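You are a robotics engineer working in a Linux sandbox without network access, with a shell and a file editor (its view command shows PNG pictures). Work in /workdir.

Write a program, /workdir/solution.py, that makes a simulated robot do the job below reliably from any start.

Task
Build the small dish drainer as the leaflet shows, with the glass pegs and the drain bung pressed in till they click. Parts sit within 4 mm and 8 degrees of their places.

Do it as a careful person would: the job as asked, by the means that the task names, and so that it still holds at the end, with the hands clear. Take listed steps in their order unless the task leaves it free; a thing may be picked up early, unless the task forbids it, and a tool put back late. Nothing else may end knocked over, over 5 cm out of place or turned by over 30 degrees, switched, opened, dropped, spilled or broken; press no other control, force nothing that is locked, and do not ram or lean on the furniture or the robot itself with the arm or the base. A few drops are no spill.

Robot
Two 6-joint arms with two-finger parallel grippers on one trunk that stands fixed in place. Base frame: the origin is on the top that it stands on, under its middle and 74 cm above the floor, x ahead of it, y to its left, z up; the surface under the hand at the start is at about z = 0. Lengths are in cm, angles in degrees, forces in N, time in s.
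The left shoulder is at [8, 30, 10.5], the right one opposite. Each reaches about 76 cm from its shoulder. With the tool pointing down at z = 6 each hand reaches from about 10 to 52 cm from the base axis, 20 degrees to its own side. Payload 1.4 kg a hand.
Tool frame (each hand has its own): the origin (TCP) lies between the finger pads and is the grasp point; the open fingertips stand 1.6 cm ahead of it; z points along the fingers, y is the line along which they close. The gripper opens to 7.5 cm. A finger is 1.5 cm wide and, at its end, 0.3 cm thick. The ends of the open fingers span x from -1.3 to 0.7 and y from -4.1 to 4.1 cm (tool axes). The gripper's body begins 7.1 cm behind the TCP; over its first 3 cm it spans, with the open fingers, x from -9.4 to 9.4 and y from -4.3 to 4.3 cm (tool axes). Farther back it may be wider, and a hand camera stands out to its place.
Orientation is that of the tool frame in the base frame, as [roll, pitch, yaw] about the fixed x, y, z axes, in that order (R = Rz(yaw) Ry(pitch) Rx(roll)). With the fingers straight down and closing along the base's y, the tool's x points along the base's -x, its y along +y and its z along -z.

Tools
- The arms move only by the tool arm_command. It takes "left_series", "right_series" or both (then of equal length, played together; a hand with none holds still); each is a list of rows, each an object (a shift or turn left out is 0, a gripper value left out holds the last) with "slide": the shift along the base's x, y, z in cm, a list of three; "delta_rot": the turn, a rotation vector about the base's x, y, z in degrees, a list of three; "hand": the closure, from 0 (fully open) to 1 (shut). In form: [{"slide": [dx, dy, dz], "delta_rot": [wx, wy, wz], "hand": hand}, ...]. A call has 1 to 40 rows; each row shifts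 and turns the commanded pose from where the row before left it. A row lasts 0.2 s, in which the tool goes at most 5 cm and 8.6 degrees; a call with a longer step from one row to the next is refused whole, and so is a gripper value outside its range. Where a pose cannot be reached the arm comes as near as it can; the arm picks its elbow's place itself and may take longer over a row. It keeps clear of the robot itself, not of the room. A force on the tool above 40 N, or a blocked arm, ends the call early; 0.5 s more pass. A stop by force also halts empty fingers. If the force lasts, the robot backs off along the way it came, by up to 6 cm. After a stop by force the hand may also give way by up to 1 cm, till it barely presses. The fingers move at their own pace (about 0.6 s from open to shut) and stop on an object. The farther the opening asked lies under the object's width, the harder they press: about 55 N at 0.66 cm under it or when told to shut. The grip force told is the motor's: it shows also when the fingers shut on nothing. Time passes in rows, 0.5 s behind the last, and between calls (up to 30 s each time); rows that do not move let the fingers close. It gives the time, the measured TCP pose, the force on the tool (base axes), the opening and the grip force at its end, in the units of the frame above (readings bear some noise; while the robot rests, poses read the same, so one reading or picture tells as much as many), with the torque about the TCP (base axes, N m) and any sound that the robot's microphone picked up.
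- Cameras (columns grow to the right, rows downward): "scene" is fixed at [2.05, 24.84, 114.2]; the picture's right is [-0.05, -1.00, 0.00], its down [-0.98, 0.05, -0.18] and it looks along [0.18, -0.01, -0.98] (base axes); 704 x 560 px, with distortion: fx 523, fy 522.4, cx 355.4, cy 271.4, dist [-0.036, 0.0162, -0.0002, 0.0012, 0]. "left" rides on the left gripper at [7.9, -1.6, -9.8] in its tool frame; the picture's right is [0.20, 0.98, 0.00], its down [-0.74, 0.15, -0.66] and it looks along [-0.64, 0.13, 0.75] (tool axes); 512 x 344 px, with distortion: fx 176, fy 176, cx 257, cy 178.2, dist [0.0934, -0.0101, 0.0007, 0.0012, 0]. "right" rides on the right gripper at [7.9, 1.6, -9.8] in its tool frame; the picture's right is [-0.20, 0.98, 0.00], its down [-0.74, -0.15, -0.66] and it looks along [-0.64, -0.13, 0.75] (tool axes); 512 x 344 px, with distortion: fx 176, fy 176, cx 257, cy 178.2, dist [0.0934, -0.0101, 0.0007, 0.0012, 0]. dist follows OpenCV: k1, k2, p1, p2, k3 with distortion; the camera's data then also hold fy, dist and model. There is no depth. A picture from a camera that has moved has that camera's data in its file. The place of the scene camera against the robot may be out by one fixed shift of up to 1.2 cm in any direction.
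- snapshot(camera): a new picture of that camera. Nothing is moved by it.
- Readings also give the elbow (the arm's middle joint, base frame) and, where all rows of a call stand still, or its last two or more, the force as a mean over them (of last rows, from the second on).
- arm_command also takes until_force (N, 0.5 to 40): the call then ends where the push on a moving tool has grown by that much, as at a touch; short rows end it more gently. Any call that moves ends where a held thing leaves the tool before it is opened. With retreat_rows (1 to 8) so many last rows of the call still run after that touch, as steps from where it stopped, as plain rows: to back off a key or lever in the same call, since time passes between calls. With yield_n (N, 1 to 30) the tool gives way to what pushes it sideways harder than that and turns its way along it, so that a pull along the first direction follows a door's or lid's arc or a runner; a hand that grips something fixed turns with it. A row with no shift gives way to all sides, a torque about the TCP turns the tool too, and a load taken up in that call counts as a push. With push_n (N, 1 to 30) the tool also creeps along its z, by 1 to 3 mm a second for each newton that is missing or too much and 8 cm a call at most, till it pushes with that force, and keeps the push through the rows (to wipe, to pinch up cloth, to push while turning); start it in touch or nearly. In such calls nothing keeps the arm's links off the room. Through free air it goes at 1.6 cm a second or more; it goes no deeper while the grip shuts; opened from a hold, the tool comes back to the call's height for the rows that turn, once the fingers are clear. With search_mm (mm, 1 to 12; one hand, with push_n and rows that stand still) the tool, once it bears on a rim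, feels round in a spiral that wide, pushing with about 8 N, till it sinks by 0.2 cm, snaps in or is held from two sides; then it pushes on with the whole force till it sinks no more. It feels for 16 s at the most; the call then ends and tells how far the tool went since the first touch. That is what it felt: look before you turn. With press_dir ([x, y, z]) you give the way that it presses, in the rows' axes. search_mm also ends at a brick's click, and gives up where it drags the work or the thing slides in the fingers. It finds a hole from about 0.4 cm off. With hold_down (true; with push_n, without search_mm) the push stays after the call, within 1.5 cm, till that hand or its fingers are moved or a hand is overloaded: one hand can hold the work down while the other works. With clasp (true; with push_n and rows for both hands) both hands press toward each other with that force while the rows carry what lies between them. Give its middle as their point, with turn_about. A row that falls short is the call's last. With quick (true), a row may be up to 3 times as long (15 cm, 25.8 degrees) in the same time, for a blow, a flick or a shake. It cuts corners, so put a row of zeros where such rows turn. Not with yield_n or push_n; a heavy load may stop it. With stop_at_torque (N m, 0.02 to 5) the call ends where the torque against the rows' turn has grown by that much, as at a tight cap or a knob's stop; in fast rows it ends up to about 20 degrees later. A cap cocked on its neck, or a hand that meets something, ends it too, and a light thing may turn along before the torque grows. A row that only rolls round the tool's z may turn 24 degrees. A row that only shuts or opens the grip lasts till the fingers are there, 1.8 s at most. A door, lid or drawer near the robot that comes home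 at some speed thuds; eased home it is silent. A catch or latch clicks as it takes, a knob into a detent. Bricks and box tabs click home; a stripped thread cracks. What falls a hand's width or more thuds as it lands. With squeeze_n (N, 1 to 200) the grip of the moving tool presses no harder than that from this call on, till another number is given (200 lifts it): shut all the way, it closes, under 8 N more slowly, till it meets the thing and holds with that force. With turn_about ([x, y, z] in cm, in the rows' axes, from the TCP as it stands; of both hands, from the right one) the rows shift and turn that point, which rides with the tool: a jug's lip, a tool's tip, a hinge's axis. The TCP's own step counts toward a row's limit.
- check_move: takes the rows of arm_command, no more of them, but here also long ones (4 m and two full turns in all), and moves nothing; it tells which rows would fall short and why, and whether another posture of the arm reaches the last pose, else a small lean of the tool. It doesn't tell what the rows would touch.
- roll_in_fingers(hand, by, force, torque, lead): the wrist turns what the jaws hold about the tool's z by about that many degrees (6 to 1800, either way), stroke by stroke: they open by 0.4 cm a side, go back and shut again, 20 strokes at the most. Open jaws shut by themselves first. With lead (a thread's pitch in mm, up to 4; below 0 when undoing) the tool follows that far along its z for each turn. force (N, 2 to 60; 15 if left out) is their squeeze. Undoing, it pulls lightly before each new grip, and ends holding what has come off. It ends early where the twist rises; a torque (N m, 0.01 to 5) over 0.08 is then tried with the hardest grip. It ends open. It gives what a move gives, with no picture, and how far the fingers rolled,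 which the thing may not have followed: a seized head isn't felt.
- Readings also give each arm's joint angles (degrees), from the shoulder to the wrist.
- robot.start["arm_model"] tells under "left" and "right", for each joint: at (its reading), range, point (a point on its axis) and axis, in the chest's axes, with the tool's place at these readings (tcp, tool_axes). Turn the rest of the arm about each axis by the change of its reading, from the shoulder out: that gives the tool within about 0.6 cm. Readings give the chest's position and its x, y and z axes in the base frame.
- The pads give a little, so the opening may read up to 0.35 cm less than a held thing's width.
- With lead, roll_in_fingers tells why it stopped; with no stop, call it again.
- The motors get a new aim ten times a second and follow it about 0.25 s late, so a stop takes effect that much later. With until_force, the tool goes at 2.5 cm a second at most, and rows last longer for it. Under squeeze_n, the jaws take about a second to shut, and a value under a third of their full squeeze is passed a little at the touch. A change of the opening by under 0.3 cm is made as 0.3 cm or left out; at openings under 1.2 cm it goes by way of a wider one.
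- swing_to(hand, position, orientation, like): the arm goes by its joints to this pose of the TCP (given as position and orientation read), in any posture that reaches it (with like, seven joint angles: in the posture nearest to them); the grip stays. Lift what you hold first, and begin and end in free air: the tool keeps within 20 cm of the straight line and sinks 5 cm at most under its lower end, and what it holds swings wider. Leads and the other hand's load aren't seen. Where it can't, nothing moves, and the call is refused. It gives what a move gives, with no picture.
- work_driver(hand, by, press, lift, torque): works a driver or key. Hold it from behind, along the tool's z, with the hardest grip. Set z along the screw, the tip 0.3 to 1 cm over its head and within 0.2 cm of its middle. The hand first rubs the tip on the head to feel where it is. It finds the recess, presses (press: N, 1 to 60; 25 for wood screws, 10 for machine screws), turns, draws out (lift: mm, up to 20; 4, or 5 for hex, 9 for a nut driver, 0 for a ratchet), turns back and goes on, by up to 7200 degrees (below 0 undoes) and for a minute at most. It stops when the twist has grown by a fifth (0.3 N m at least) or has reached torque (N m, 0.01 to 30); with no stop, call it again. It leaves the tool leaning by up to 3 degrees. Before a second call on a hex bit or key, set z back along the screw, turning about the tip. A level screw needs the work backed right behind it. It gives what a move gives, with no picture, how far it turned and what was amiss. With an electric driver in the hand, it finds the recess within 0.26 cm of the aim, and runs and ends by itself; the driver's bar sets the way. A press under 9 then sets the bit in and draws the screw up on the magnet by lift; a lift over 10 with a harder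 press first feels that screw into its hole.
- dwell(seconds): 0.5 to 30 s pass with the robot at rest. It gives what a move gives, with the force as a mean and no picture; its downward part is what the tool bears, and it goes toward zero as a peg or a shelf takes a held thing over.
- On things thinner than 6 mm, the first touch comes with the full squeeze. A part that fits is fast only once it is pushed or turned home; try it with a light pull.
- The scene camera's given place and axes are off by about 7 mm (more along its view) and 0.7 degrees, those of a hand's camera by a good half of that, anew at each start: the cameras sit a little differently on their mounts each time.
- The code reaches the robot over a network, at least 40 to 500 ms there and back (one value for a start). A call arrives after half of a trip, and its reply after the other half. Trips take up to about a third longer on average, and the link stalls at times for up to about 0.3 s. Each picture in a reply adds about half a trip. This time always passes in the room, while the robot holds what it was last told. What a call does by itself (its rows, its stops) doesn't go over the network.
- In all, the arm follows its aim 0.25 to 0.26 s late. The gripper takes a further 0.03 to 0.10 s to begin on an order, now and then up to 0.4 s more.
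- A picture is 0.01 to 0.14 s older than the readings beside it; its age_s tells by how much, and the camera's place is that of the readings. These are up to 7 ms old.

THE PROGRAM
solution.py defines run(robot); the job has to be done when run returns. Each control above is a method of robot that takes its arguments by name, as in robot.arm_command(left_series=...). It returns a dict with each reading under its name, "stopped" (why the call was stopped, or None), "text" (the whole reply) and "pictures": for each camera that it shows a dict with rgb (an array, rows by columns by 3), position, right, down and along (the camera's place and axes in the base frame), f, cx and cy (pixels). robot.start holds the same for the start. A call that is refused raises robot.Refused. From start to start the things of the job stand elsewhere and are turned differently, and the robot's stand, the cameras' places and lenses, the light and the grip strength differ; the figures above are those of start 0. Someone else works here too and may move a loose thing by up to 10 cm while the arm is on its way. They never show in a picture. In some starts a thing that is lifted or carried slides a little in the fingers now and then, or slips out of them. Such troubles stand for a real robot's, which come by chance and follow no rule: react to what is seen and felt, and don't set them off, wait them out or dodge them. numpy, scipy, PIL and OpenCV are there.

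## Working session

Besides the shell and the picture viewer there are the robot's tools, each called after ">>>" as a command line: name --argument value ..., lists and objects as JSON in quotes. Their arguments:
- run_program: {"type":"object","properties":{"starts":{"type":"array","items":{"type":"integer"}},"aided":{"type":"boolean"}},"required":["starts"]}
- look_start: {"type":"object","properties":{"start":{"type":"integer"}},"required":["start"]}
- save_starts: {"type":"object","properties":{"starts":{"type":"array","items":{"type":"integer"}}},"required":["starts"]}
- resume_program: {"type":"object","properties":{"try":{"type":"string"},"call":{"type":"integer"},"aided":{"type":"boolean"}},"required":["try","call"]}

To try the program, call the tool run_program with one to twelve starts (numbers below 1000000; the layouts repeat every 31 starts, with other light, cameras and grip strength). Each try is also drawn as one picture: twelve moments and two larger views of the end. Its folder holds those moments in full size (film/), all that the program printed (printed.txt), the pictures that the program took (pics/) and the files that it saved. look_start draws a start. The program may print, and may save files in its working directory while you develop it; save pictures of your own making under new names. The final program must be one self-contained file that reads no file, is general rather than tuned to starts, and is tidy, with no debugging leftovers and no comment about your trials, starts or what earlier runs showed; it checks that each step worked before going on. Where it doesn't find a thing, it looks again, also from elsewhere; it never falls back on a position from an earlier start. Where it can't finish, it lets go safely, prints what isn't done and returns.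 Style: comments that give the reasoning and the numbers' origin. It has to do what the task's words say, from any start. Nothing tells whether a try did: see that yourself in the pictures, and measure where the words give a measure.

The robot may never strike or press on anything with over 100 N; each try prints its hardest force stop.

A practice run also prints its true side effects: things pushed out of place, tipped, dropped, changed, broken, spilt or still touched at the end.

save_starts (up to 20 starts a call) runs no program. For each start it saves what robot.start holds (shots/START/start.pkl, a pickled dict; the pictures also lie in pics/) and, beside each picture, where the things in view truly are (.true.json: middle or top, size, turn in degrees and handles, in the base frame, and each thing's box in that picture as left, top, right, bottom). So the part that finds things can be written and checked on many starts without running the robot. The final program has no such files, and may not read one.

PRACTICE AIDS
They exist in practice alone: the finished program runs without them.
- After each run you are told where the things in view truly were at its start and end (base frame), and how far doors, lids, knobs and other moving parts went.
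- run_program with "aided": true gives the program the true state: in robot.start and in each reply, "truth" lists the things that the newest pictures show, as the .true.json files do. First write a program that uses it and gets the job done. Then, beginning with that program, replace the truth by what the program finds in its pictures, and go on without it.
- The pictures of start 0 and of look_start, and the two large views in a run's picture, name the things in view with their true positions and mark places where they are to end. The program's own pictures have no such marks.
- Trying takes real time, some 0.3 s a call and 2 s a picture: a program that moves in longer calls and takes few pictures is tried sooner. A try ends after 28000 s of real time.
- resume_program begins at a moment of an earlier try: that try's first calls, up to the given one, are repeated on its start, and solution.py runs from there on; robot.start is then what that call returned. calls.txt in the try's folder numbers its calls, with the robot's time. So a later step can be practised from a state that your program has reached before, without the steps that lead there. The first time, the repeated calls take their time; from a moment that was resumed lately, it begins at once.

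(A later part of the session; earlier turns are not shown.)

```bash
cd /workdir && sed -n 300,560p src/8_job.py; cat src/dev.py
```

```text
        say(' raw', motion(part.local @ grip), end='')  #D
        if part.kind is hoop_kind:
            # The pads set its plane; only the place within that plane comes from the picture.
            x, _, z, _, pitch, _ = motion(part.local @ grip)
            part.local = pose((x, 0, z), pitch * Y) @ inv(grip)
        arm.load, arm.width, self.holds = part, arm.opening, [part.local]
        say(' shut', arm.opening, motion(part.local @ grip), 'axis', arm.pose[:3, 2], 'x', arm.pose[:3, 0], arm.q)  #D

    @property
    def feet(self):
        part = self.arm.load
        return carry(part.local, part.kind.feet)

    def gauge(self, part, seat):
        """The tool pose at which the held part is in its seat, from a new picture of both."""
        view = self.arm.look()
        place, local = self.sight_site(view, part) @ seat, self.sight_held(view, part)
        say(' off', motion(inv(place) @ self.arm.pose @ local))  #D
        return place @ inv(local)

    def offset(self, goal):
        """How far the held part is from its seat (tray axes): sideways at its middle, and upward
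        at its highest foot."""
        away = (carry(self.arm.pose, self.feet) - carry(goal, self.feet)) @ self.tray.pose[:3, :3]
        return np.r_[away[:, :2].mean(0), away[:, 2].max()]

    def land(self, goal, offset, play=0.11, tries=3):
        self.arm.land(shifted(goal, self.tray.pose[:3, :3] @ offset), self.feet, play, tries)

    def lift(self, by):
        self.arm.move(shifted(self.arm.pose, by * Z), self.pivot, step=0.5)

    def sink(self, by):
        """Down at 6 mm a second, till the part touches."""
        self.arm.move(shifted(self.arm.pose, -by * Z), self.pivot, step=0.125, until_force=4)

    def feel(self, part, goal):
        """Stand the part on the rim beside its seat, which tells how far it has slid in the
        fingers. A hoop that has sagged is also pushed level on its two feet."""
        arm, how = self.arm, HANDLING[part.kind]
        height = max(self.offset(goal)[2], how.entry) + 1.2
        self.lift(height - self.offset(goal)[2])
        self.land(goal, (0.6, 0, height - 0.4), 0.2, 2)
        self.sink(height - how.inside)
        arm.push(10 if part.kind is hoop_kind else 3)
        slid = self.offset(goal)[2] - how.entry
        say(' NOTE feel %.2f' % slid, motion(inv(goal @ part.local) @ arm.pose @ part.local), arm.force)  #D
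        if abs(slid) > 0.2:
            slide = inv(arm.pose) @ shifted(arm.pose, -slid * Z)
            part.local, goal = slide @ part.local, goal @ inv(slide)
            self.holds = [part.local]
        return goal

    def insert(self, part, seat):
        """Get the part into the mouth of its seat. The arm lands with about as much scatter as
        the seats have play, so it dips gently, and after a miss tries the next likeliest spot."""
        arm, how, aim = self.arm, HANDLING[part.kind], Aim()
        TAG[0] = f'over {part.kind.name}'  #D
        self.sight_site(self.hover(self.tray.pose @ seat @ inv(part.local)), part, 3)
        say()  #D
        self.travel(shifted(self.tray.pose @ seat, (how.entry + 2.5) * Z) @ inv(part.local))
        TAG[0] = f'align {part.kind.name}'  #D
        gap = 1.6       # the first dip starts high, in case the part has slid down unseen
        self.land(self.gauge(part, seat), (how.entry + gap) * Z, 0.3, 1)
        for attempt in range(20):
            if attempt % 2 == 0:
                goal = self.gauge(part, seat)
            self.land(goal, (how.entry + gap) * Z + aim.best)
            if norm(self.offset(goal)[:2]) > 1.5:
                raise Trouble(f'the {part.kind.name} could not be brought over its seat')
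            arm.clicked, gap = False, 0.5
            self.sink(self.offset(goal)[2] - how.inside + 0.45)
            offset = self.offset(goal)
            say(' PECK', aim.best[:2], np.r_[offset, turn_of(inv(goal @ part.local) @ arm.pose @ part.local)], arm.force, arm.opening)  #D
            if offset[2] <= how.inside or how.clicks and arm.clicked:
                return goal
            if offset[2] < how.entry + 0.3:
                stop = 'rim' if offset[2] > how.entry - 0.3 else 'ribs'
                aim.missed(offset, stop if part is self.divider else None)
            if offset[2] > how.entry + 0.3 or attempt % 6 == 3:
                goal = self.feel(part, goal)
            elif how.stiff and attempt % 2:
                arm.push(8, search_mm=4)
                say(' RUB', motion(inv(goal @ part.local) @ arm.pose @ part.local))  #D
                if self.offset(goal)[2] <= how.inside:
                    goal = self.gauge(part, seat)       # rubbing can turn it between the pads
                    if self.offset(goal)[2] <= how.inside:
                        return goal
            self.lift(how.entry + 1.1 - self.offset(goal)[2])
        raise Trouble(f'the {part.kind.name} did not go into its seat')

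    def press(self, part, goal, hard):
        """Push a part home that has entered its seat, and take the load off again."""
        arm, how = self.arm, HANDLING[part.kind]
        VERBOSE[0] = True  #D
        if self.offset(goal)[2] > 0:
            arm.move(shifted(goal, -0.2 * Z), self.pivot, step=0.25, until_force=5)
        say(' DOWN', motion(inv(goal @ part.local) @ arm.pose @ part.local))  #D
        if part is self.bung and not arm.clicked:       # too low to tell its rim by the height
            arm.push(10, search_mm=4)
            arm.push(1)
        # Push fits take 5 to 25 N; near 30 N the joints' friction can trip the robot's own stop.
        for force in (15, 22, 28, 30) if hard else (9, 12):
            if not (arm.clicked if how.clicks else self.offset(goal)[2] < 0.25):
                arm.push(force)
                arm.push(1)
        VERBOSE[0] = False  #D

    def release(self, part, parent, local):
        part.parent, part.local, self.arm.load = parent, local, None
        self.arm.grip(HANDLING[part.kind].opening)
        self.rise(part.pose[2, 3] + part.kind.top + 1.5, step=1)

    def proudness(self, part, local):
        return carry(local, part.kind.feet)[:, 2].max() - self.seat[2, 3]

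    def inspect(self, part, seat):
        """Whether a part that was let go is down in its seat. Seen from aside, a part that stands
        proud shows it; a doubt is settled from the other side."""
        T, fits = self.arm.pose, []
        TAG[0] = f'placed {part.kind.name}'  #D
        for side in np.array([1, -1]) * np.sign(T[:3, 1] @ self.tray.pose[:3, 0]):
            aside = (7 * side * T[:3, 1] - 3 * T[:3, 0]) * (1, 1, 0)
            view = self.view_from(shifted(T, aside + (OVER_ALL - carry(T, FINGERTIP)[2]) * Z))
            fit = Fit(view, self.scene.outline(view, part),
                      inv(view.camera) @ self.sight_tray(view, part, 2) @ seat,
                      spread((0.12, 0.12, 0.45), (1, 1.5, 0.7 * (part.kind.repeat > 1))))
            fit.local = seat @ inv(fit.guess) @ fit.pose
            height = self.proudness(part, fit.local)
            say(' placed %.2f %d' % (fit.share, fit.count), fit.step, 'height %.2f' % height)  #D
            if fit.share > 0.5 and height < HANDLING[part.kind].proud:
                return True
            fits.append(fit)
        fit = max(fits, key=lambda fit: fit.share)
        if fit.share <= 0.5:
            part.parent, part.local = None, part.pose
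            raise Missing(part, 'did not stay in its seat')
        part.local = fit.local
        return False

    def attempt(self, part, seat):
        """One go at a part, from wherever it is; True once it is home."""
        how = HANDLING[part.kind]
        self.use(self.arm)
        for thing in (self.tray, part.root):
            if thing.missing:
                self.search(thing)
        standing = part.parent is self.tray
        if standing and self.proudness(part, part.local) < how.proud:
            return True
        if not self.arm.load:
            grip, self.seat = self.choose(part, seat)
            if not standing:
                self.origin = part.parent, part.local
            self.failed.append(grip)
            self.take(part, grip)
            self.failed.pop()
            if not (standing and how.clicks):
                self.lift(how.entry + 1 if standing else how.lift)
        seat = self.seat
        goal = self.gauge(part, seat) if standing and how.clicks else self.insert(part, seat)
        # A hard push needs a nearly upright tool; otherwise the part is taken anew in its seat.
        hard = how.clicks and (standing or self.arm.pose[2, 2] < -np.cos(22 * RAD))
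        self.press(part, goal, hard)
        if hard and not self.arm.clicked:
            if part is self.bung:       # it may have tipped between the pads; the table rights it
                self.set_down()
            raise Trouble(f'the {part.kind.name} did not click')
        self.release(part, self.tray, seat)
        return how.clicks and self.arm.clicked or self.inspect(part, seat)

    def install(self, part, seat):
        """Bring a part home, starting over from whatever state a trouble leaves."""
        self.origin, self.seat, self.failed = (part.parent, part.local), seat, []
        for arm in self.arms:
            arm.clicked = False
        for attempt in range(7):
            try:
                say('==', part.kind.name, attempt, CALLS[0])  #D
                if self.attempt(part, seat):
                    self.seated.append(part)
                    return
                say('NOTE not home')  #D
            except Lost as trouble:
                say('\nTROUBLE', trouble)  #D
                print(f'Giving up: {trouble}.')
                break
            except Trouble as trouble:
                say('\nTROUBLE', trouble)  #D
                VERBOSE[0] = False  #D
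                print(f'Starting over: {trouble}.')
                self.withdraw()
        self.abandoned.append(part)
        try:
            self.set_down()
        except Trouble as trouble:
            raise Lost(f'{trouble} while the {part.kind.name} was being put back') from None

    def set_down(self):
        """Take a part that will not go in back to where it came from."""
        part, (parent, local) = self.arm.load, self.origin
        if part:
            place = local if parent is None else parent.pose @ local
            self.travel(shifted(place, 4 * Z) @ inv(part.local))
            self.sink(4.3)
            self.release(part, parent, local)

    def withdraw(self):
        """Out of harm's way, with whatever is held."""
        try:
            if not self.arm.load:
                self.arm.grip(self.arm.opening + 1.2)
            self.rise(OVER_ALL, step=1)
        except Trouble as trouble:
            print(f'Trouble: {trouble}.')

    def build(self):
        self.survey()

        def pick(parts, way):
            """The part not yet seated that stands farthest in this direction."""
            return max((part for part in parts if part not in self.seated + self.abandoned),
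                       key=lambda part: -99 if part.root.local is None else part.pose[:3, 3] @ way)

        for y in (9, 0):
            self.install(pick(self.rails, Y), flat(-4.5, y, 0, FLOOR))
        if not self.abandoned:
            for x in HOLES:
                self.install(pick(self.hoops, X), flat(x - 4.5, 4.5, 90, FLOOR))
        self.install(self.cup, flat(*FRAME[:2], 0, FLOOR))
        if self.cup in self.seated:
            self.install(self.divider, flat(*FRAME[:2], 0, FLOOR + 0.4))
        for x, y, _ in SOCKETS:
            self.install(pick(self.pegs, -X), flat(x, y, 0, FLOOR))
        self.install(self.bung, flat(*RING[:2], 0, FLOOR))


def run(robot):
    robot = Counted(robot)  #D
    job = Job(robot)
    try:
        job.build()
        job.park()
    except Trouble as trouble:
        print(f'Giving up: {trouble}.')
    finally:  #D
        save_log(robot)  #D
    left = [thing.kind.name for thing in job.scene.things
            if thing.kind in HANDLING and thing not in job.seated]
    print(f"Not done: {', '.join(left)}." if left else 'All parts are in their seats.')

# ---- development hooks (not part of the final program)
import pickle, os
np.set_printoptions(precision=2, suppress=True, linewidth=200)
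_say = open('say.txt', 'w')
def say(*a, **k): print(*a, **k, file=_say, flush=True)
LOG = []
TAG = ['']
TRUTH = [None]
_view_init = View.__init__
def _logged_view(self, picture, arm):
    _view_init(self, picture, arm)
    self.n = len(LOG)
    LOG.append(dict(pic=dict(picture, rgb=picture['rgb'][:250].copy()) if 0 else picture, side=arm.side, q=self.q, opening=arm.opening, tag=TAG[0], offsets=arm.chain.offsets.copy(),
                    stand=arm.chain.stand.copy(), mount=arm.mount.copy(), fits=[], truth=TRUTH[0], call=CALLS[0],
                    things=[(t.kind.name, t.pose.copy() if t.root.local is not None else None, t.missing, t.parent.kind.name if isinstance(t.parent, Thing) else t.parent and 'arm') for t in JOB[0].scene.things], table=arm.table))
View.__init__ = _logged_view
_fit_init = Fit.__init__
def _logged_fit(self, view, outline, guess, doubt):
    _fit_init(self, view, outline, guess, doubt)
    if hasattr(view, 'n'): LOG[view.n]['fits'].append(dict(rows=outline, guess=guess, doubt=doubt, pose=self.pose, share=self.share, count=self.count))
Fit.__init__ = _logged_fit
_send = Arm.send
def _logged_send(self, rows, **o):
    r = _send(self, rows, **o)
    extra = [l for l in r['text'].split('\n') if not l.startswith(('left_', 'right_', 'chest', 't:', 'left joints', 'right joints'))]
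    T = self.pose
    extra += [f'{k}={v}' for k, v in r.items() if not k.startswith(('left', 'right', 'chest')) and not k.startswith('the left tool went') and k not in ('t', 'text', 'stopped', 'pictures', 'truth')]
    if VERBOSE[0] or extra or r['stopped']:
        say(' >%d t%.0f %s p' % (CALLS[0], r['t'], self.side[0]), T[:3, 3], 'z', T[:3, 2], 'F', self.force, 'op', self.opening, o or '', (r['stopped'] or '').split(';')[0], [e for e in extra if not e.startswith('stopped')] or '')
    return r
Arm.send = _logged_send
JOB = [None]
_job_init = Job.__init__
def _logged_job(self, robot):
    JOB[0] = self; _job_init(self, robot)
Job.__init__ = _logged_job
VERBOSE = [False]
CALLS = [0]
class Counted:
    def __init__(s, r): s.r = r; s.start = r.start; s.Refused = r.Refused; s.truth = {}
    def __getattr__(s, k):
        f = getattr(s.r, k)
        def g(**a):
            CALLS[0] += 1
            r = f(**a)
            if k == 'snapshot': TRUTH[0] = r.get('truth')
            return r
        return g
def save_log(robot):
    pickle.dump(dict(start={k: v for k, v in robot.start.items()}, log=LOG), open('log.pkl', 'wb'))
```

```bash
cd /workdir && cat sub.py dv.py t.sh sayv.sh drops.py tfall.py trel.py ex9.py dig.py part.sh
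```

```text
def sub(f,a,b,n=1):
    import glob
    f=glob.glob(f'/workdir/src/{f}_*.py')[0] if isinstance(f,int) else f
    s=open(f).read(); assert a in s,(f,a); assert n==0 or s.count(a)==n,(f,a,s.count(a)); open(f,'w').write(s.replace(a,b))
def between(f,a,b,new):
    import glob
    f=glob.glob(f'/workdir/src/{f}_*.py')[0] if isinstance(f,int) else f
    s=open(f).read(); i=s.index(a); j=s.index(b,i+1) if b else len(s); open(f,'w').write(s[:i]+new+s[j:])
# offline helpers on top of the program's own classes
import pickle,glob,sys
import numpy as np,cv2
np.set_printoptions(precision=2,suppress=True,linewidth=200)
for f in sorted(glob.glob('/workdir/src/[1-9]_*.py')): exec(compile(open(f).read(),f,'exec'))
from mont import mont
def draw(view,items,s=3,crop=True,size=460,gamma=.7,rgb=None):
    im=(255*((view.rgb if rgb is None else rgb)[:,:,::-1].clip(0,255)/255.)**gamma).astype(np.uint8);U=[]
    for o,T in items:
        at,n,seen,J=view.trace(getattr(o,'rows',o),T);U.append(at[seen])
    A=np.vstack(U+[np.zeros((0,2))])
    if crop is True and len(A):
        lo=A.min(0)-8;hi=A.max(0)+8;c=(lo+hi)/2;s=size/max(hi-lo);W=H=size
    elif crop and crop is not True:
        c=np.array(crop[:2]);s=size/crop[2];W=H=size
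    else: c=np.array([256,125]);W,H=int(512*s),int(250*s)
    M=np.array([[s,0,W/2-c[0]*s],[0,s,H/2-c[1]*s]]);im=cv2.warpAffine(im,M,(W,H),flags=cv2.INTER_CUBIC)
    for u,col in zip(U,[(0,0,255),(0,255,255),(255,0,255),(255,255,0)]*9):
        for p in u@M[:,:2].T+M[:,2]: cv2.circle(im,(int(p[0]*16),int(p[1]*16)),13,col,-1,cv2.LINE_AA,4)
    return im
def label(im,t): cv2.putText(im,str(t),(4,16),0,.55,(0,255,255),1,cv2.LINE_AA);return im
def page(ims,cols=4,name='m'): mont(ims,f'/workdir/v/{name}.png',cols,1,False,1)
class Fake:
    def __init__(s,start): s.start=start
def load(run,calibrated=False):
    d=pickle.load(open(f'/workdir/runs/{run}/log.pkl','rb'));r=Fake(d['start']);arms={s:Arm(r,s) for s in('left','right')}
    def view(i,cal=calibrated):
        e=d['log'][i];a=arms[e['side']];a.q=e['q'];a.opening=e['opening']
        if cal: a.chain.offsets=e['offsets'];a.chain.stand=e['stand'];a.mount=e['mount']
        v=View(e['pic'],a);v.e=e;v.raw=e['pic']['rgb'];return v
    return r,arms,view,d['log']
def truth(s):
    import json
    o={}
    for f in glob.glob(f'/workdir/shots/{s%31}/pics/*.true.json'):
        for t in json.load(open(f))['things']:
            if t['centre'] not in [u['centre'] for u in o.get(t['name'],[])]: o.setdefault(t['name'],[]).append(t)
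    return o
def fits(run,ids,crop=None,size=460,cols=4,which=None,gamma=.7,bare=False):
    r,arms,view,L=load(run,True);o=[]
    for i in ids:
        v=view(i);F=v.e['fits'];F=F if which is None else [F[k] for k in which if -len(F)<=k<len(F)]
        o.append(label(draw(v,[] if bare else [(f['rows'],f['pose']) for f in F],size/512,crop or False,size,gamma,v.raw),f"{i} {v.e['tag']}"))
    page(o,cols)
def shapefit(obs,make,p0,sd,iters=6,quiet=False):
    """obs: list of (view, T_cam_from_obj guess, doubt 6x6, keep(rows)->mask or None); make(p)->rows. Per-view pose + shared shape."""
    p0=np.array(p0,float);p=p0.copy();sd=np.array(sd,float);n=len(p);xs=[np.zeros(6) for _ in obs]
    for it in range(iters):
        reach=4 if it<2 else 3 if it<4 else 2
        rows=make(p);D=[]
        for k in range(n):
            q=p.copy();q[k]+=1e-4;D.append(make(q))
        N=n+6*len(obs);H=np.zeros((N,N));g=np.zeros(N);H[:n,:n]=np.diag(sd**-2.);g[:n]=-(p-p0)/sd**2;sh=[]
        for i,(v,G,C,keep) in enumerate(obs):
            T=G@pose(*xs[i].reshape(2,3));at,nr,seen,J=v.trace(rows,T)
            if keep is not None: seen&=keep(rows)
            Jp=np.stack([((v.trace(d,T)[0]-at)*nr).sum(1)/1e-4 if len(d)==len(rows) else 0*at[:,0] for d in D],1)[seen]
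            steps,st=v.contrast(at[seen],nr[seen],rows[seen,KIND],reach)
            l,m,r=st[:,:-2],st[:,1:-1],st[:,2:];pk=(m>l)&(m>=r)&(m>.5);me=pk*np.sqrt(np.maximum(m,0))*np.exp(-(steps[1:-1]/reach)**2)
            k=np.arange(len(m)),me.argmax(1);l,m,r=l[k],m[k],r[k];off=steps[1:-1][k[1]]+(r-l)/np.maximum(8*m-4*(l+r),1e-6)
            w=pk[k]*np.clip(m/2,0,1)/(1+(3*off/reach)**2)/.5
            A=np.zeros((len(off),N));A[:,:n]=Jp;sl=slice(n+6*i,n+6*i+6);A[:,sl]=J[seen];Ci=inv(C+1e-9*np.eye(6))
            H+=A.T*w@A;g+=A.T@(w*off);H[sl,sl]+=Ci;g[sl]-=Ci@xs[i];sh.append(np.mean((w>.3)&(abs(off)<1)))
        d=np.linalg.solve(H,g);p+=d[:n]
        for i in range(len(obs)):xs[i]=xs[i]+d[n+6*i:n+6*i+6]
    if not quiet:
        with np.printoptions(precision=3): print('p',p,'\nsd',np.sqrt(np.diag(inv(H))[:n]))
        print('share',np.array(sh))
    return p,[G@pose(*x.reshape(2,3)) for (v,G,C,k),x in zip(obs,xs)]
def rect(e,c,half,kind,wall,corner,n,radius=0):
    for s in(-1,1):
        a,b=half
        e.add(c+np.c_[np.linspace(corner-a,a-corner,n[0]),np.full(n[0],s*b),np.zeros(n[0])],-s*X,kind,face=wall*s*Y,radius=radius)
        e.add(c+np.c_[np.full(n[1],s*a),np.linspace(corner-b,b-corner,n[1]),np.zeros(n[1])],s*Y,kind,face=wall*s*X,radius=radius)
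def seg(e,a,b,n,kind,**m):
    a,b=np.array(a,float),np.array(b,float);e.add(a+(np.arange(n)[:,None]+.5)/n*(b-a),unit(b-a),kind,**m)
def named(P,f): return lambda p:f(type('G',(),dict(zip(P,p))))
def run_fit(obs,P,SD,f,iters=8):
    mk=named(P,f);p,Ts=shapefit(obs,mk,list(P.values()),[SD.get(k,.3) for k in P],iters)
    print(' '.join('%s %.2f'%(k,x) for k,x in zip(P,p)));return mk(p),Ts
#!/bin/bash
# runs stdin as a dev script with dv loaded
cd /workdir; rm -f v/m.png; (echo "from dv import *"; cat) > t_.py; python3 t_.py
#!/bin/bash
# compact view of a run's say.txt
sed 's/\[ */[/g; s/ *\]/]/g; s/  */ /g; s/\([[ -]\)0\./\1./g; s/-\.\([] ]\)/0\1/g; s/; the commanded pose now lies.*//' /workdir/runs/$1/say.txt
from dv import *
NAME={'rail':'drainer rail','hoop':'plate hoop','peg':'glass peg','divider':'cup divider','bung':'drain bung','cup':'cutlery cup'}
KINDS={k.name:k for k in globals().values() if isinstance(k,Kind)}
def drops(runs=None):
    for run in runs or sorted(glob.glob('/workdir/runs/024*')):
        run=run.split('/')[-1];r,arms,view,L=load(run,True);i=0
        while i<len(L):
            if L[i]['tag'].startswith('drop'):
                name=L[i]['tag'].split()[1];things=L[i]['things'];vs=[view(k) for k in range(i,i+7)]
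                for v in vs:v.arm.table=v.e['table']
                scene=Scene();part=None
                for n,T,miss,par in things:
                    if T is None: continue
                    t=scene.add(KINDS[n],None,T);t.par=par
                    if miss and n==name and par is None: part=t
                if part is None or len(L)<i+7: i+=7; continue
                c=carry(part.pose,part.kind.top/2*Z)
                tr={tuple(t['centre']):t for v in vs for t in v.e['truth'] or [] if t['name']==NAME[name]}
                known=[carry(t.pose,t.kind.top/2*Z) for t in scene.things if t.kind is part.kind and t is not part]
                old={tuple(t['centre']) for e in L[:i] for t in e['truth'] or [] if t['name']==NAME[name] and e['tag'].startswith('drop')}
                tr=[t for k,t in tr.items() if all(norm(np.array(k)-q)>1.6 for q in known) or t.get('tilt',0)>15]
                tr.sort(key=lambda t:(any(norm(np.array(t['centre'])-o)<.5 for o in old),norm((t['centre']-c)[:2])))
                yield dict(run=run,i=i,name=name,stage=L[i]['tag'][-1],views=vs,scene=scene,part=part,centre=c,truth=tr[0] if tr else None)
                i+=7
            else:i+=1
if __name__=='__main__':
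    ims={}
    for d in drops():
        t=d['truth'];print(d['run'][-2:],d['i'],d['name'],d['stage'],'from',d['centre'].round(0),t and (t['centre'],t['tilt'],'%.0f'%norm((t['centre']-d['centre'])[:2])))
        v=d['views'][0];p=np.array(t['centre']) if t else d['centre']*(1,1,0)
        ims.setdefault(d['name'],[]).append(label(draw(v,[],1,(*v.pixels(carry(inv(v.camera),p)),150),300,.7,v.raw),'%s %d'%(d['run'][-2:],d['i'])))
    page(ims['hoop'],4,'hoops');page(ims['divider']+ims['bung'],4,'m')
from drops import *
import time
kinds=sys.argv[1].split(',');ims=[]
for d in drops(sorted(glob.glob('/workdir/runs/'+(sys.argv[2] if len(sys.argv)>2 else '024')+'*'))):
    if d['name'] not in kinds: continue
    part,scene,views=d['part'],d['scene'],d['views'];t0=time.time()
    h=shifted(part.pose,-scene.drop(part,20)*Z)
    res=scene.trace(views,part,d['centre'],[h])
    t=d['truth'];mid=lambda T:carry(T,part.kind.top/2*Z);T=res[0][2]
    ok=[i for i,r in enumerate(res) if t and norm(mid(r[2])-t['centre'])<2.3]
    print(d['run'][-2:],d['i'],d['name'],'%.0fs'%(time.time()-t0),'ok',ok[:1],mid(T).round(1),'tilt %.0f'%np.degrees(np.arccos(T[2,2])),t and (t['centre'],t['tilt']),' '.join('%.0f/%.0f/%.0f'%(r[0],100*r[1],np.degrees(np.arccos(r[2][2,2]))) for r in res[:4]),flush=True)
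    part.local=T
    vs=sorted(views,key=lambda v:-v.trace(scene.outline(v,part),inv(v.camera)@T)[2].sum())
    for v in vs[:1]: ims.append(label(draw(v,[(scene.outline(v,part),inv(v.camera)@T)],size=240,rgb=v.raw),'%s %d'%(d['run'][-2:],d['i'])))
page(ims,7)
from drops import *
import time,os
def say(*a,**k): print(*a,**k)
import dv; dv.say=say
Arm.obstacles=lambda s,g:''
kinds=sys.argv[1].split(',')
cache=pickle.load(open('trel.pkl','rb')) if os.path.exists('trel.pkl') else {}
for d in drops():
    if d['name'] not in kinds: continue
    part,scene,views=d['part'],d['scene'],d['views'];k=(d['run'],d['i'])
    if k not in cache:
        cache[k]=scene.trace(views,part,d['centre'],[shifted(part.pose,-scene.drop(part,20)*Z)])[0][2];pickle.dump(cache,open('trel.pkl','wb'))
    part.local=cache[k];s=scene.drop(part)
    if abs(s)<.8: part.local=shifted(part.local,-s*Z)
    if upright(part.pose): continue
    r,arms,view,L=load(d['run'],True)
    for i in list(range(11))+list(range(d['i'],d['i']+7)):
        v=view(i);v.arm.table=views[0].arm.table;scene.note_table(v)
    t0=time.time();print(d['run'][-2:],d['i'],d['name'],carry(part.pose,part.kind.middle),'z',part.pose[:3,2],end=' ')
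    P=Planner(scene,[(0,arms['left']),(3.5,arms['right'])],part,[])
    res=P.to_table(flat(28,30));t1=time.time()
    print('    %.0fs'%(t1-t0),res and P.way_out(res[1])[1],'%.0fs'%(time.time()-t1),flush=True)

class Ex(Job):
    def drop(self, part, seat):
        rng = self.rng; how = HANDLING[part.kind]; self.failed = []
        say('== drop', part.kind.name, CALLS[0])
        try:
            for _ in range(2):
                try:
                    if part.root.missing: self.search(part.root)
                    grip, self.seat = self.choose(part, seat)
                    self.take(part, grip); break
                except Missing: self.withdraw()
            arm = self.arm; stage = rng.choice(3, p=(.4, .35, .25))
            self.lift(how.lift + rng.uniform(.3, 2.5))
            goal = shifted(self.tray.pose @ self.seat, (how.entry + rng.uniform(.5, 2.5)) * Z) @ inv(part.local)
            if stage:
                path = arm.route(arm.chain.solve(goal, pivot=self.pivot)[0], OVER_ALL, self.pivot)
                arm.follow(path if stage == 2 else path[:int(len(path) * rng.uniform(.1, .8)) + 1])
            part.parent, part.local, arm.load = None, part.pose, None; part.missing = True
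            arm.grip(how.width + 1); arm.send([{}] * 3)
            self.rise(OVER_ALL); arm.grip(7.5)
            TAG[0] = f'drop {part.kind.name} {stage}'
            centre = carry(part.pose, part.kind.top / 2 * Z)
            for h, b in CIRCUIT: self.look_at(centre, h, b)
            say(TAG[0], centre, len(LOG) - 7)
            part.local = None
        except Trouble as t:
            say('TROUBLE', t); self.withdraw()
        self.abandoned.append(part)
    def build(self):
        self.rng = rng = np.random.default_rng(int(self.arm.robot.start['pictures']['left']['rgb'].sum()))
        self.survey()
        def pick(parts, way):
            return max((part for part in parts if part not in self.seated + self.abandoned),
                       key=lambda part: -99 if part.root.local is None else part.pose[:3, 3] @ way)
        self.install(pick(self.rails, Y), flat(-4.5, 9, 0, FLOOR))
        bad = rng.random() < .4
        (self.drop if bad else self.install)(pick(self.rails, Y), flat(-4.5, 0, 0, FLOOR))
        if not bad: self.install(pick(self.hoops, X), flat(HOLES[0] - 4.5, 4.5, 90, FLOOR))
        for x in HOLES[1:3]: self.drop(pick(self.hoops, X), flat(x - 4.5, 4.5, 90, FLOOR))
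        self.drop(self.divider, flat(*FRAME[:2], 0, FLOOR + 0.4))
        for x, y, _ in SOCKETS[1:3]: self.drop(pick(self.pegs, -X), flat(x, y, 0, FLOOR))
        self.drop(self.bung, flat(*RING[:2], 0, FLOOR))
        if rng.random() < .5: self.drop(self.cup, flat(*FRAME[:2], 0, FLOOR))
Job = Ex
#!/usr/bin/env python3
import sys,re,subprocess,glob
for run in sum((sorted(glob.glob('/workdir/runs/'+a+('*' if '_' not in a else ''))) for a in sys.argv[1:]),[]):
    run=run.split('/')[-1]
    t=subprocess.run(['/workdir/sayv.sh',run],capture_output=True,text=True).stdout
    line=[]
    for blk in t.split('== ')[1:]:
        name=blk.split('\n')[0].split();ev=[]
        v=re.search(r' v(\d+) ',blk)
        for m in re.finditer(r'SLID|RUB|pin [a-z ]+ \S+|SEARCH \w+|REFOUND|TROUBLE [^\n]*|left the tool|placed (\S+) (\d+) (\[[^\]]*\])|NOTE [^\n]*|cal \w+',blk):
            s=m.group(0)
            if s.startswith('placed'):
                z=float(m.group(3).strip('[]').split()[2].replace('-.','-0.') if m.group(3).strip('[]').split()[2]!='.' else 0)
                if float(m.group(1))>=.6 and z<.3: continue
                s='placed %s/%s z%.2f'%(m.group(1),m.group(2),z)
            ev.append({'SLID':'S','RUB':'~'}.get(s,'<'+s.replace('TROUBLE ','!').replace('NOTE ','')[:70]+'>'))
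        n=blk.count('PECK')
        line.append(name[0][0]+str(n)+(''.join(ev)+('@c%s/v%s'%(name[2],v.group(1) if v else '') if n>6 or any(len(e)>1 or e=='S' for e in ev) else '')))
    print('#',run,' '.join(line))
#!/bin/bash
# part.sh RUN KIND [from] [to]: compact log of these blocks
./sayv.sh $1 | awk -v k="$2" -v a="${3:-1}" -v b="${4:-99}" '/^== /{on=0; if($2==k){n++; on=(n>=a&&n<=b)}} on' | sed -E "s/stopped in row.*asked//; s/ L[0-9.]+//g; s/ x \[[^]]*\]//; s/ raw \[[^]]*\]//; s/, 'press_dir': \[0, 0, -1\]//" | grep -v "^ >.*until_force': 4} *$" | cut -c1-${W:-230}
```

```bash
cd /workdir
./sayv.sh $(ls runs | grep 024 | head -1) | head -30 | cut -c1-260; ls runs | tail -9; python3 drops.py
```

```text
cal left [.99 1. .99 .98 .98 .99 1. .98 .99 .91 .98] [-.66 .2 -.35 -3.4 1.01 -2.08] [0 0 -.23 -.21 -.72 -.74 2.19 -2.8]
rail (array([45.21, 48.9]), 90); rail (array([45.6 , 18.14]), 91); hoop stand (array([29.84, 66.5]), 11); cup (array([24.99, 5.68]), 94); peg stand (array([38.06, 4.05]), 85); divider stand (array([26.58, -5.33]), 112); bung (array([19.49, -1.94]), 0); 
== rail 0 22
 v11 rail 1.00 150 [.12 -.31 .05 -.05 -.05 .26] v12 rail .99 159 [.01 -.04 .05 .18 -.23 -.15] L0.22 L0.06
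 v13 rail .94 95 [.14 -.2 .04 -.13 -.38 .03] raw [-.08 -.02 .36 -.29 .01 -.26] shut 2.16 [-.08 -.02 .36 -.29 .01 -.26] axis [.01 .01 -1.] x [.01 -1. -.01] [-29.65 45.54 64.26 73.71 89.68 62.18]
 v14 base .97 191 [.1 .16 .03 .11 -.27 .16]
 v15 base .98 132 [.05 .09 -.02 .08 .11 -.17] held .95 .96 94 [. . . -.01 -.06 -.05] [.01 .01 -.01 -.01 -.14 -.07] off [.04 .28 4.15 .18 .48 1.05]
 L0.14 v16 base .94 126 [-.08 .06 .01 -.01 .13 .06] held .95 .95 94 [. . . -.02 -.07 -.04] [.01 . 0 -.01 -.14 -.05] off [-.18 -.02 3.05 -.19 .3 -.04]
 L0.32 L0.07 PECK [. .] [.09 -.02 .49 -.02 .14 -.09] [. .6 .6] 2.16
 >46 t101 l p [38.18 36.08 3.17] z [. 0 -1.] F [. .3 1.8] op 2.16 {'until_force': 5} stopped in row 5 (left hand): the force on the tool changed by as much as was asked 
 DOWN [-.01 .02 -.05 .08 .14 .01]
 v17 base .89 328 [.01 .05 .03 . -.25 .21] placed .85 198 [.01 -.01 .04 .37 -.35 -.18] height .13
== rail 0 50
 v18 rail .99 188 [-.21 -.1 .02 -.41 .04 -.38] v19 rail .64 134 [-.06 -.01 .07 -.02 .06 .06] L0.12
 v20 rail .88 116 [-.13 .03 . -.32 .22 -.4] raw [-.11 .01 .01 -.15 .13 .78] shut 2.16 [-.11 .01 .01 -.15 .13 .78] axis [. -.01 -1.] x [-.02 1. -.01] [23.18 38.09 78.25 67.66 88.66 -64.49]
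 v21 base .98 400 [.13 -.11 .07 .1 -.06 -.16]
 v22 base .99 310 [. .09 .01 -.13 .1 -.27] held .82 .82 109 [0 .01 . -.11 .19 .09] [-.02 .01 0 -.14 .59 0] off [.26 -.31 4.13 -.14 -.75 1.2]
 L0.21 v23 base 1.00 306 [-.17 0 -.02 -.16 .14 .16] held .84 .86 108 [0 .01 .01 -.09 .21 .06] [-.02 .01 . -.13 .59 -.01] off [.12 -.01 3.02 .02 -.11 .13]
 L0.11 >72 t160 l p [29.09 35.51 3.41] z [0 -.01 -1.] F [-1. .6 -.3] op 2.16 {'until_force': 4} stopped in row 25 (left hand): the force on the tool changed by as much as was asked 
 PECK [. .] [.44 -.09 .8 -.14 -.9 -.31] [-1. .6 -.3] 2.16
 >73 t161 l p [29.07 35.54 3.28] z [0 -.02 -1.] F [-1.9 -.6 1.2] op 2.16 {'until_force': 5} stopped in row 5 (left hand): the force on the tool changed by as much as was asked 
 DOWN [.42 -.11 .45 -.31 -1.31 -.05]
 >74 t163 l p [29.06 35.53 3.24] z [0 -.03 -1.] F [-.6 -.4 8.5] op 2.16 {'push_n': 9, 'press_dir': [0, 0, -1]} 
 >75 t166 l p [29.1 35.55 3.28] z [0 -.02 -1.] F [-1.2 -.6 2.2] op 2.16 {'push_n': 1, 'press_dir': [0, 0, -1]} 
 >76 t168 l p [29.1 35.47 3.22] z [0 -.03 -1.] F [-.2 1.7 11.5] op 2.16 {'push_n': 12, 'press_dir': [0, 0, -1]} 
 >77 t170 l p [29.17 35.57 3.34] z [0 -.02 -1.] F [.4 1.3 1.2] op 2.16 {'push_n': 1, 'press_dir': [0, 0, -1]} 
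 v24 base .74 487 [.09 -.04 .06 .01 -.04 -.11] placed .60 175 [.14 .05 .41 -.44 -.1 1.64] height .44
 v25 base .78 447 [.12 -.01 .16 .69 -.26 -.22] placed .72 184 [.18 .11 .5 -.23 -.92 -.38] height .72
NOTE not home
== rail 1 83
023_start61
024_start62
024_start63
024_start64
024_start68
024_start69
024_start70
024_start71
024_start74
62 104 hoop 2 from [33. 43.  8.] ([28.7, 41.9, 1.1], 90, '4')
62 114 hoop 1 from [35. 55. 20.] ([33.7, 75.1, 2.1], 90, '20')
62 124 divider 0 from [27. -6.  9.] ([28.1, -14.5, 2.4], 90, '9')
62 134 peg 2 from [21. 39.  8.] ([20.0, 38.4, 6.2], 0, '2')
62 144 peg 0 from [36.  7.  9.] ([34.1, 5.8, 5.6], 1, '2')
62 154 bung 0 from [20. -2.  3.] None
63 36 hoop 0 from [29. 63. 11.] ([27.2, 65.3, 6.7], 90, '3')
63 46 hoop 0 from [26. 64.  9.] ([30.5, 65.2, 3.6], 93, '5')
63 56 divider 2 from [31. 17. 16.] ([28.0, 5.0, 0.2], 90, '12')
63 66 peg 2 from [19. 40. 10.] ([23.3, 38.8, 3.2], 87, '5')
63 76 peg 0 from [33.  1.  9.] ([33.6, 0.3, 5.6], 1, '1')
63 86 bung 2 from [18. 17.  4.] None
63 96 cup 1 from [19.  5. 15.] ([16.8, -5.6, 2.8], 90, '11')
64 22 rail 0 from [41. 20.  4.] ([42.0, 19.1, 0.9], 0, '1')
64 32 hoop 2 from [29. 43.  9.] ([30.6, 42.8, 5.5], 0, '2')
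64 42 hoop 2 from [29. 40.  9.] ([28.5, 34.4, 1.1], 90, '5')
64 52 divider 2 from [29. 17. 15.] ([30.2, 24.0, 3.8], 98, '7')
64 62 peg 0 from [31.  0.  9.] ([31.1, -0.3, 5.6], 0, '1')
64 72 peg 0 from [31.  5.  8.] ([31.4, 4.9, 5.6], 0, '1')
64 82 bung 0 from [10. -4.  4.] None
68 24 rail 0 from [45. 15.  3.] ([45.1, 15.3, 0.9], 0, '0')
68 34 hoop 0 from [39. 63. 10.] ([38.7, 63.0, 7.7], 0, '0')
68 44 hoop 0 from [35. 63. 11.] ([35.3, 63.5, 7.7], 0, '0')
68 54 divider 0 from [24. -6.  9.] ([22.3, -12.4, 2.6], 93, '6')
68 64 peg 1 from [27. 35. 22.] ([18.5, 34.5, 2.3], 79, '9')
68 74 peg 0 from [32. -1. 10.] ([32.2, -0.9, 5.6], 1, '0')
68 84 bung 0 from [16. -5.  3.] None
68 94 cup 1 from [21.  7. 18.] ([24.4, 2.7, 2.8], 90, '6')
69 37 hoop 1 from [29. 48. 19.] ([45.6, 42.2, 0.5], 92, '17')
69 47 hoop 0 from [25. 62. 10.] ([25.0, 62.7, 7.7], 0, '1')
69 57 divider 1 from [30. 13. 20.] ([23.3, 9.8, 1.3], 88, '8')
69 67 peg 0 from [32.  2. 10.] ([32.5, 2.0, 5.6], 1, '1')
69 77 peg 2 from [17. 32.  9.] ([17.8, 32.5, 6.2], 0, '1')
69 87 bung 0 from [9. 5. 5.] ([7.6, 2.2, 1.2], 119, '3')
69 97 cup 0 from [21.  4.  6.] ([21.1, 4.5, 4.5], 5, '0')
70 37 hoop 2 from [30. 43.  9.] ([29.8, 37.9, 2.9], 90, '5')
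70 47 hoop 1 from [21. 64. 15.] ([18.0, 66.0, 6.7], 90, '4')
70 57 divider 1 from [28. -8. 15.] ([27.8, -15.2, 2.4], 90, '7')
70 67 peg 1 from [30. 27. 22.] ([16.7, 27.5, 2.3], 80, '13')
70 77 peg 0 from [33. -1.  8.] ([33.3, -0.3, 5.6], 0, '1')
70 87 bung 0 from [18. -8.  5.] ([19.3, -8.0, 1.3], 0, '2')
71 24 rail 2 from [28. 35.  4.] ([28.0, 35.6, 1.7], 0, '0')
71 34 hoop 1 from [34. 53. 19.] ([36.2, 64.7, 1.8], 90, '12')
71 44 hoop 0 from [32. 60. 10.] ([38.9, 61.3, 1.9], 108, '7')
71 54 divider 1 from [36. -8. 17.] ([43.2, -8.3, 0.2], 90, '8')
71 64 peg 2 from [20. 39.  8.] ([20.5, 38.9, 6.2], 0, '0')
71 74 peg 2 from [20. 31.  9.] ([23.3, 24.9, 2.4], 78, '7')
71 84 bung 0 from [17. -5.  4.] None
74 36 hoop 0 from [38. 61. 10.] ([33.6, 62.7, 6.7], 90, '4')
74 46 hoop 2 from [32. 35.  8.] ([31.4, 34.7, 7.3], 0, '1')
74 56 divider 2 from [30. 12. 16.] ([30.6, -11.9, 1.1], 84, '24')
74 66 peg 1 from [32. -2. 19.] ([28.4, 1.4, 1.4], 99, '5')
74 76 peg 0 from [35. -8. 10.] ([35.0, -8.7, 5.6], 0, '0')
74 90 bung 1 from [16.  9. 16.] None
74 100 cup 2 from [30. 12.  7.] ([29.8, 11.7, 5.7], 7, '1')
```

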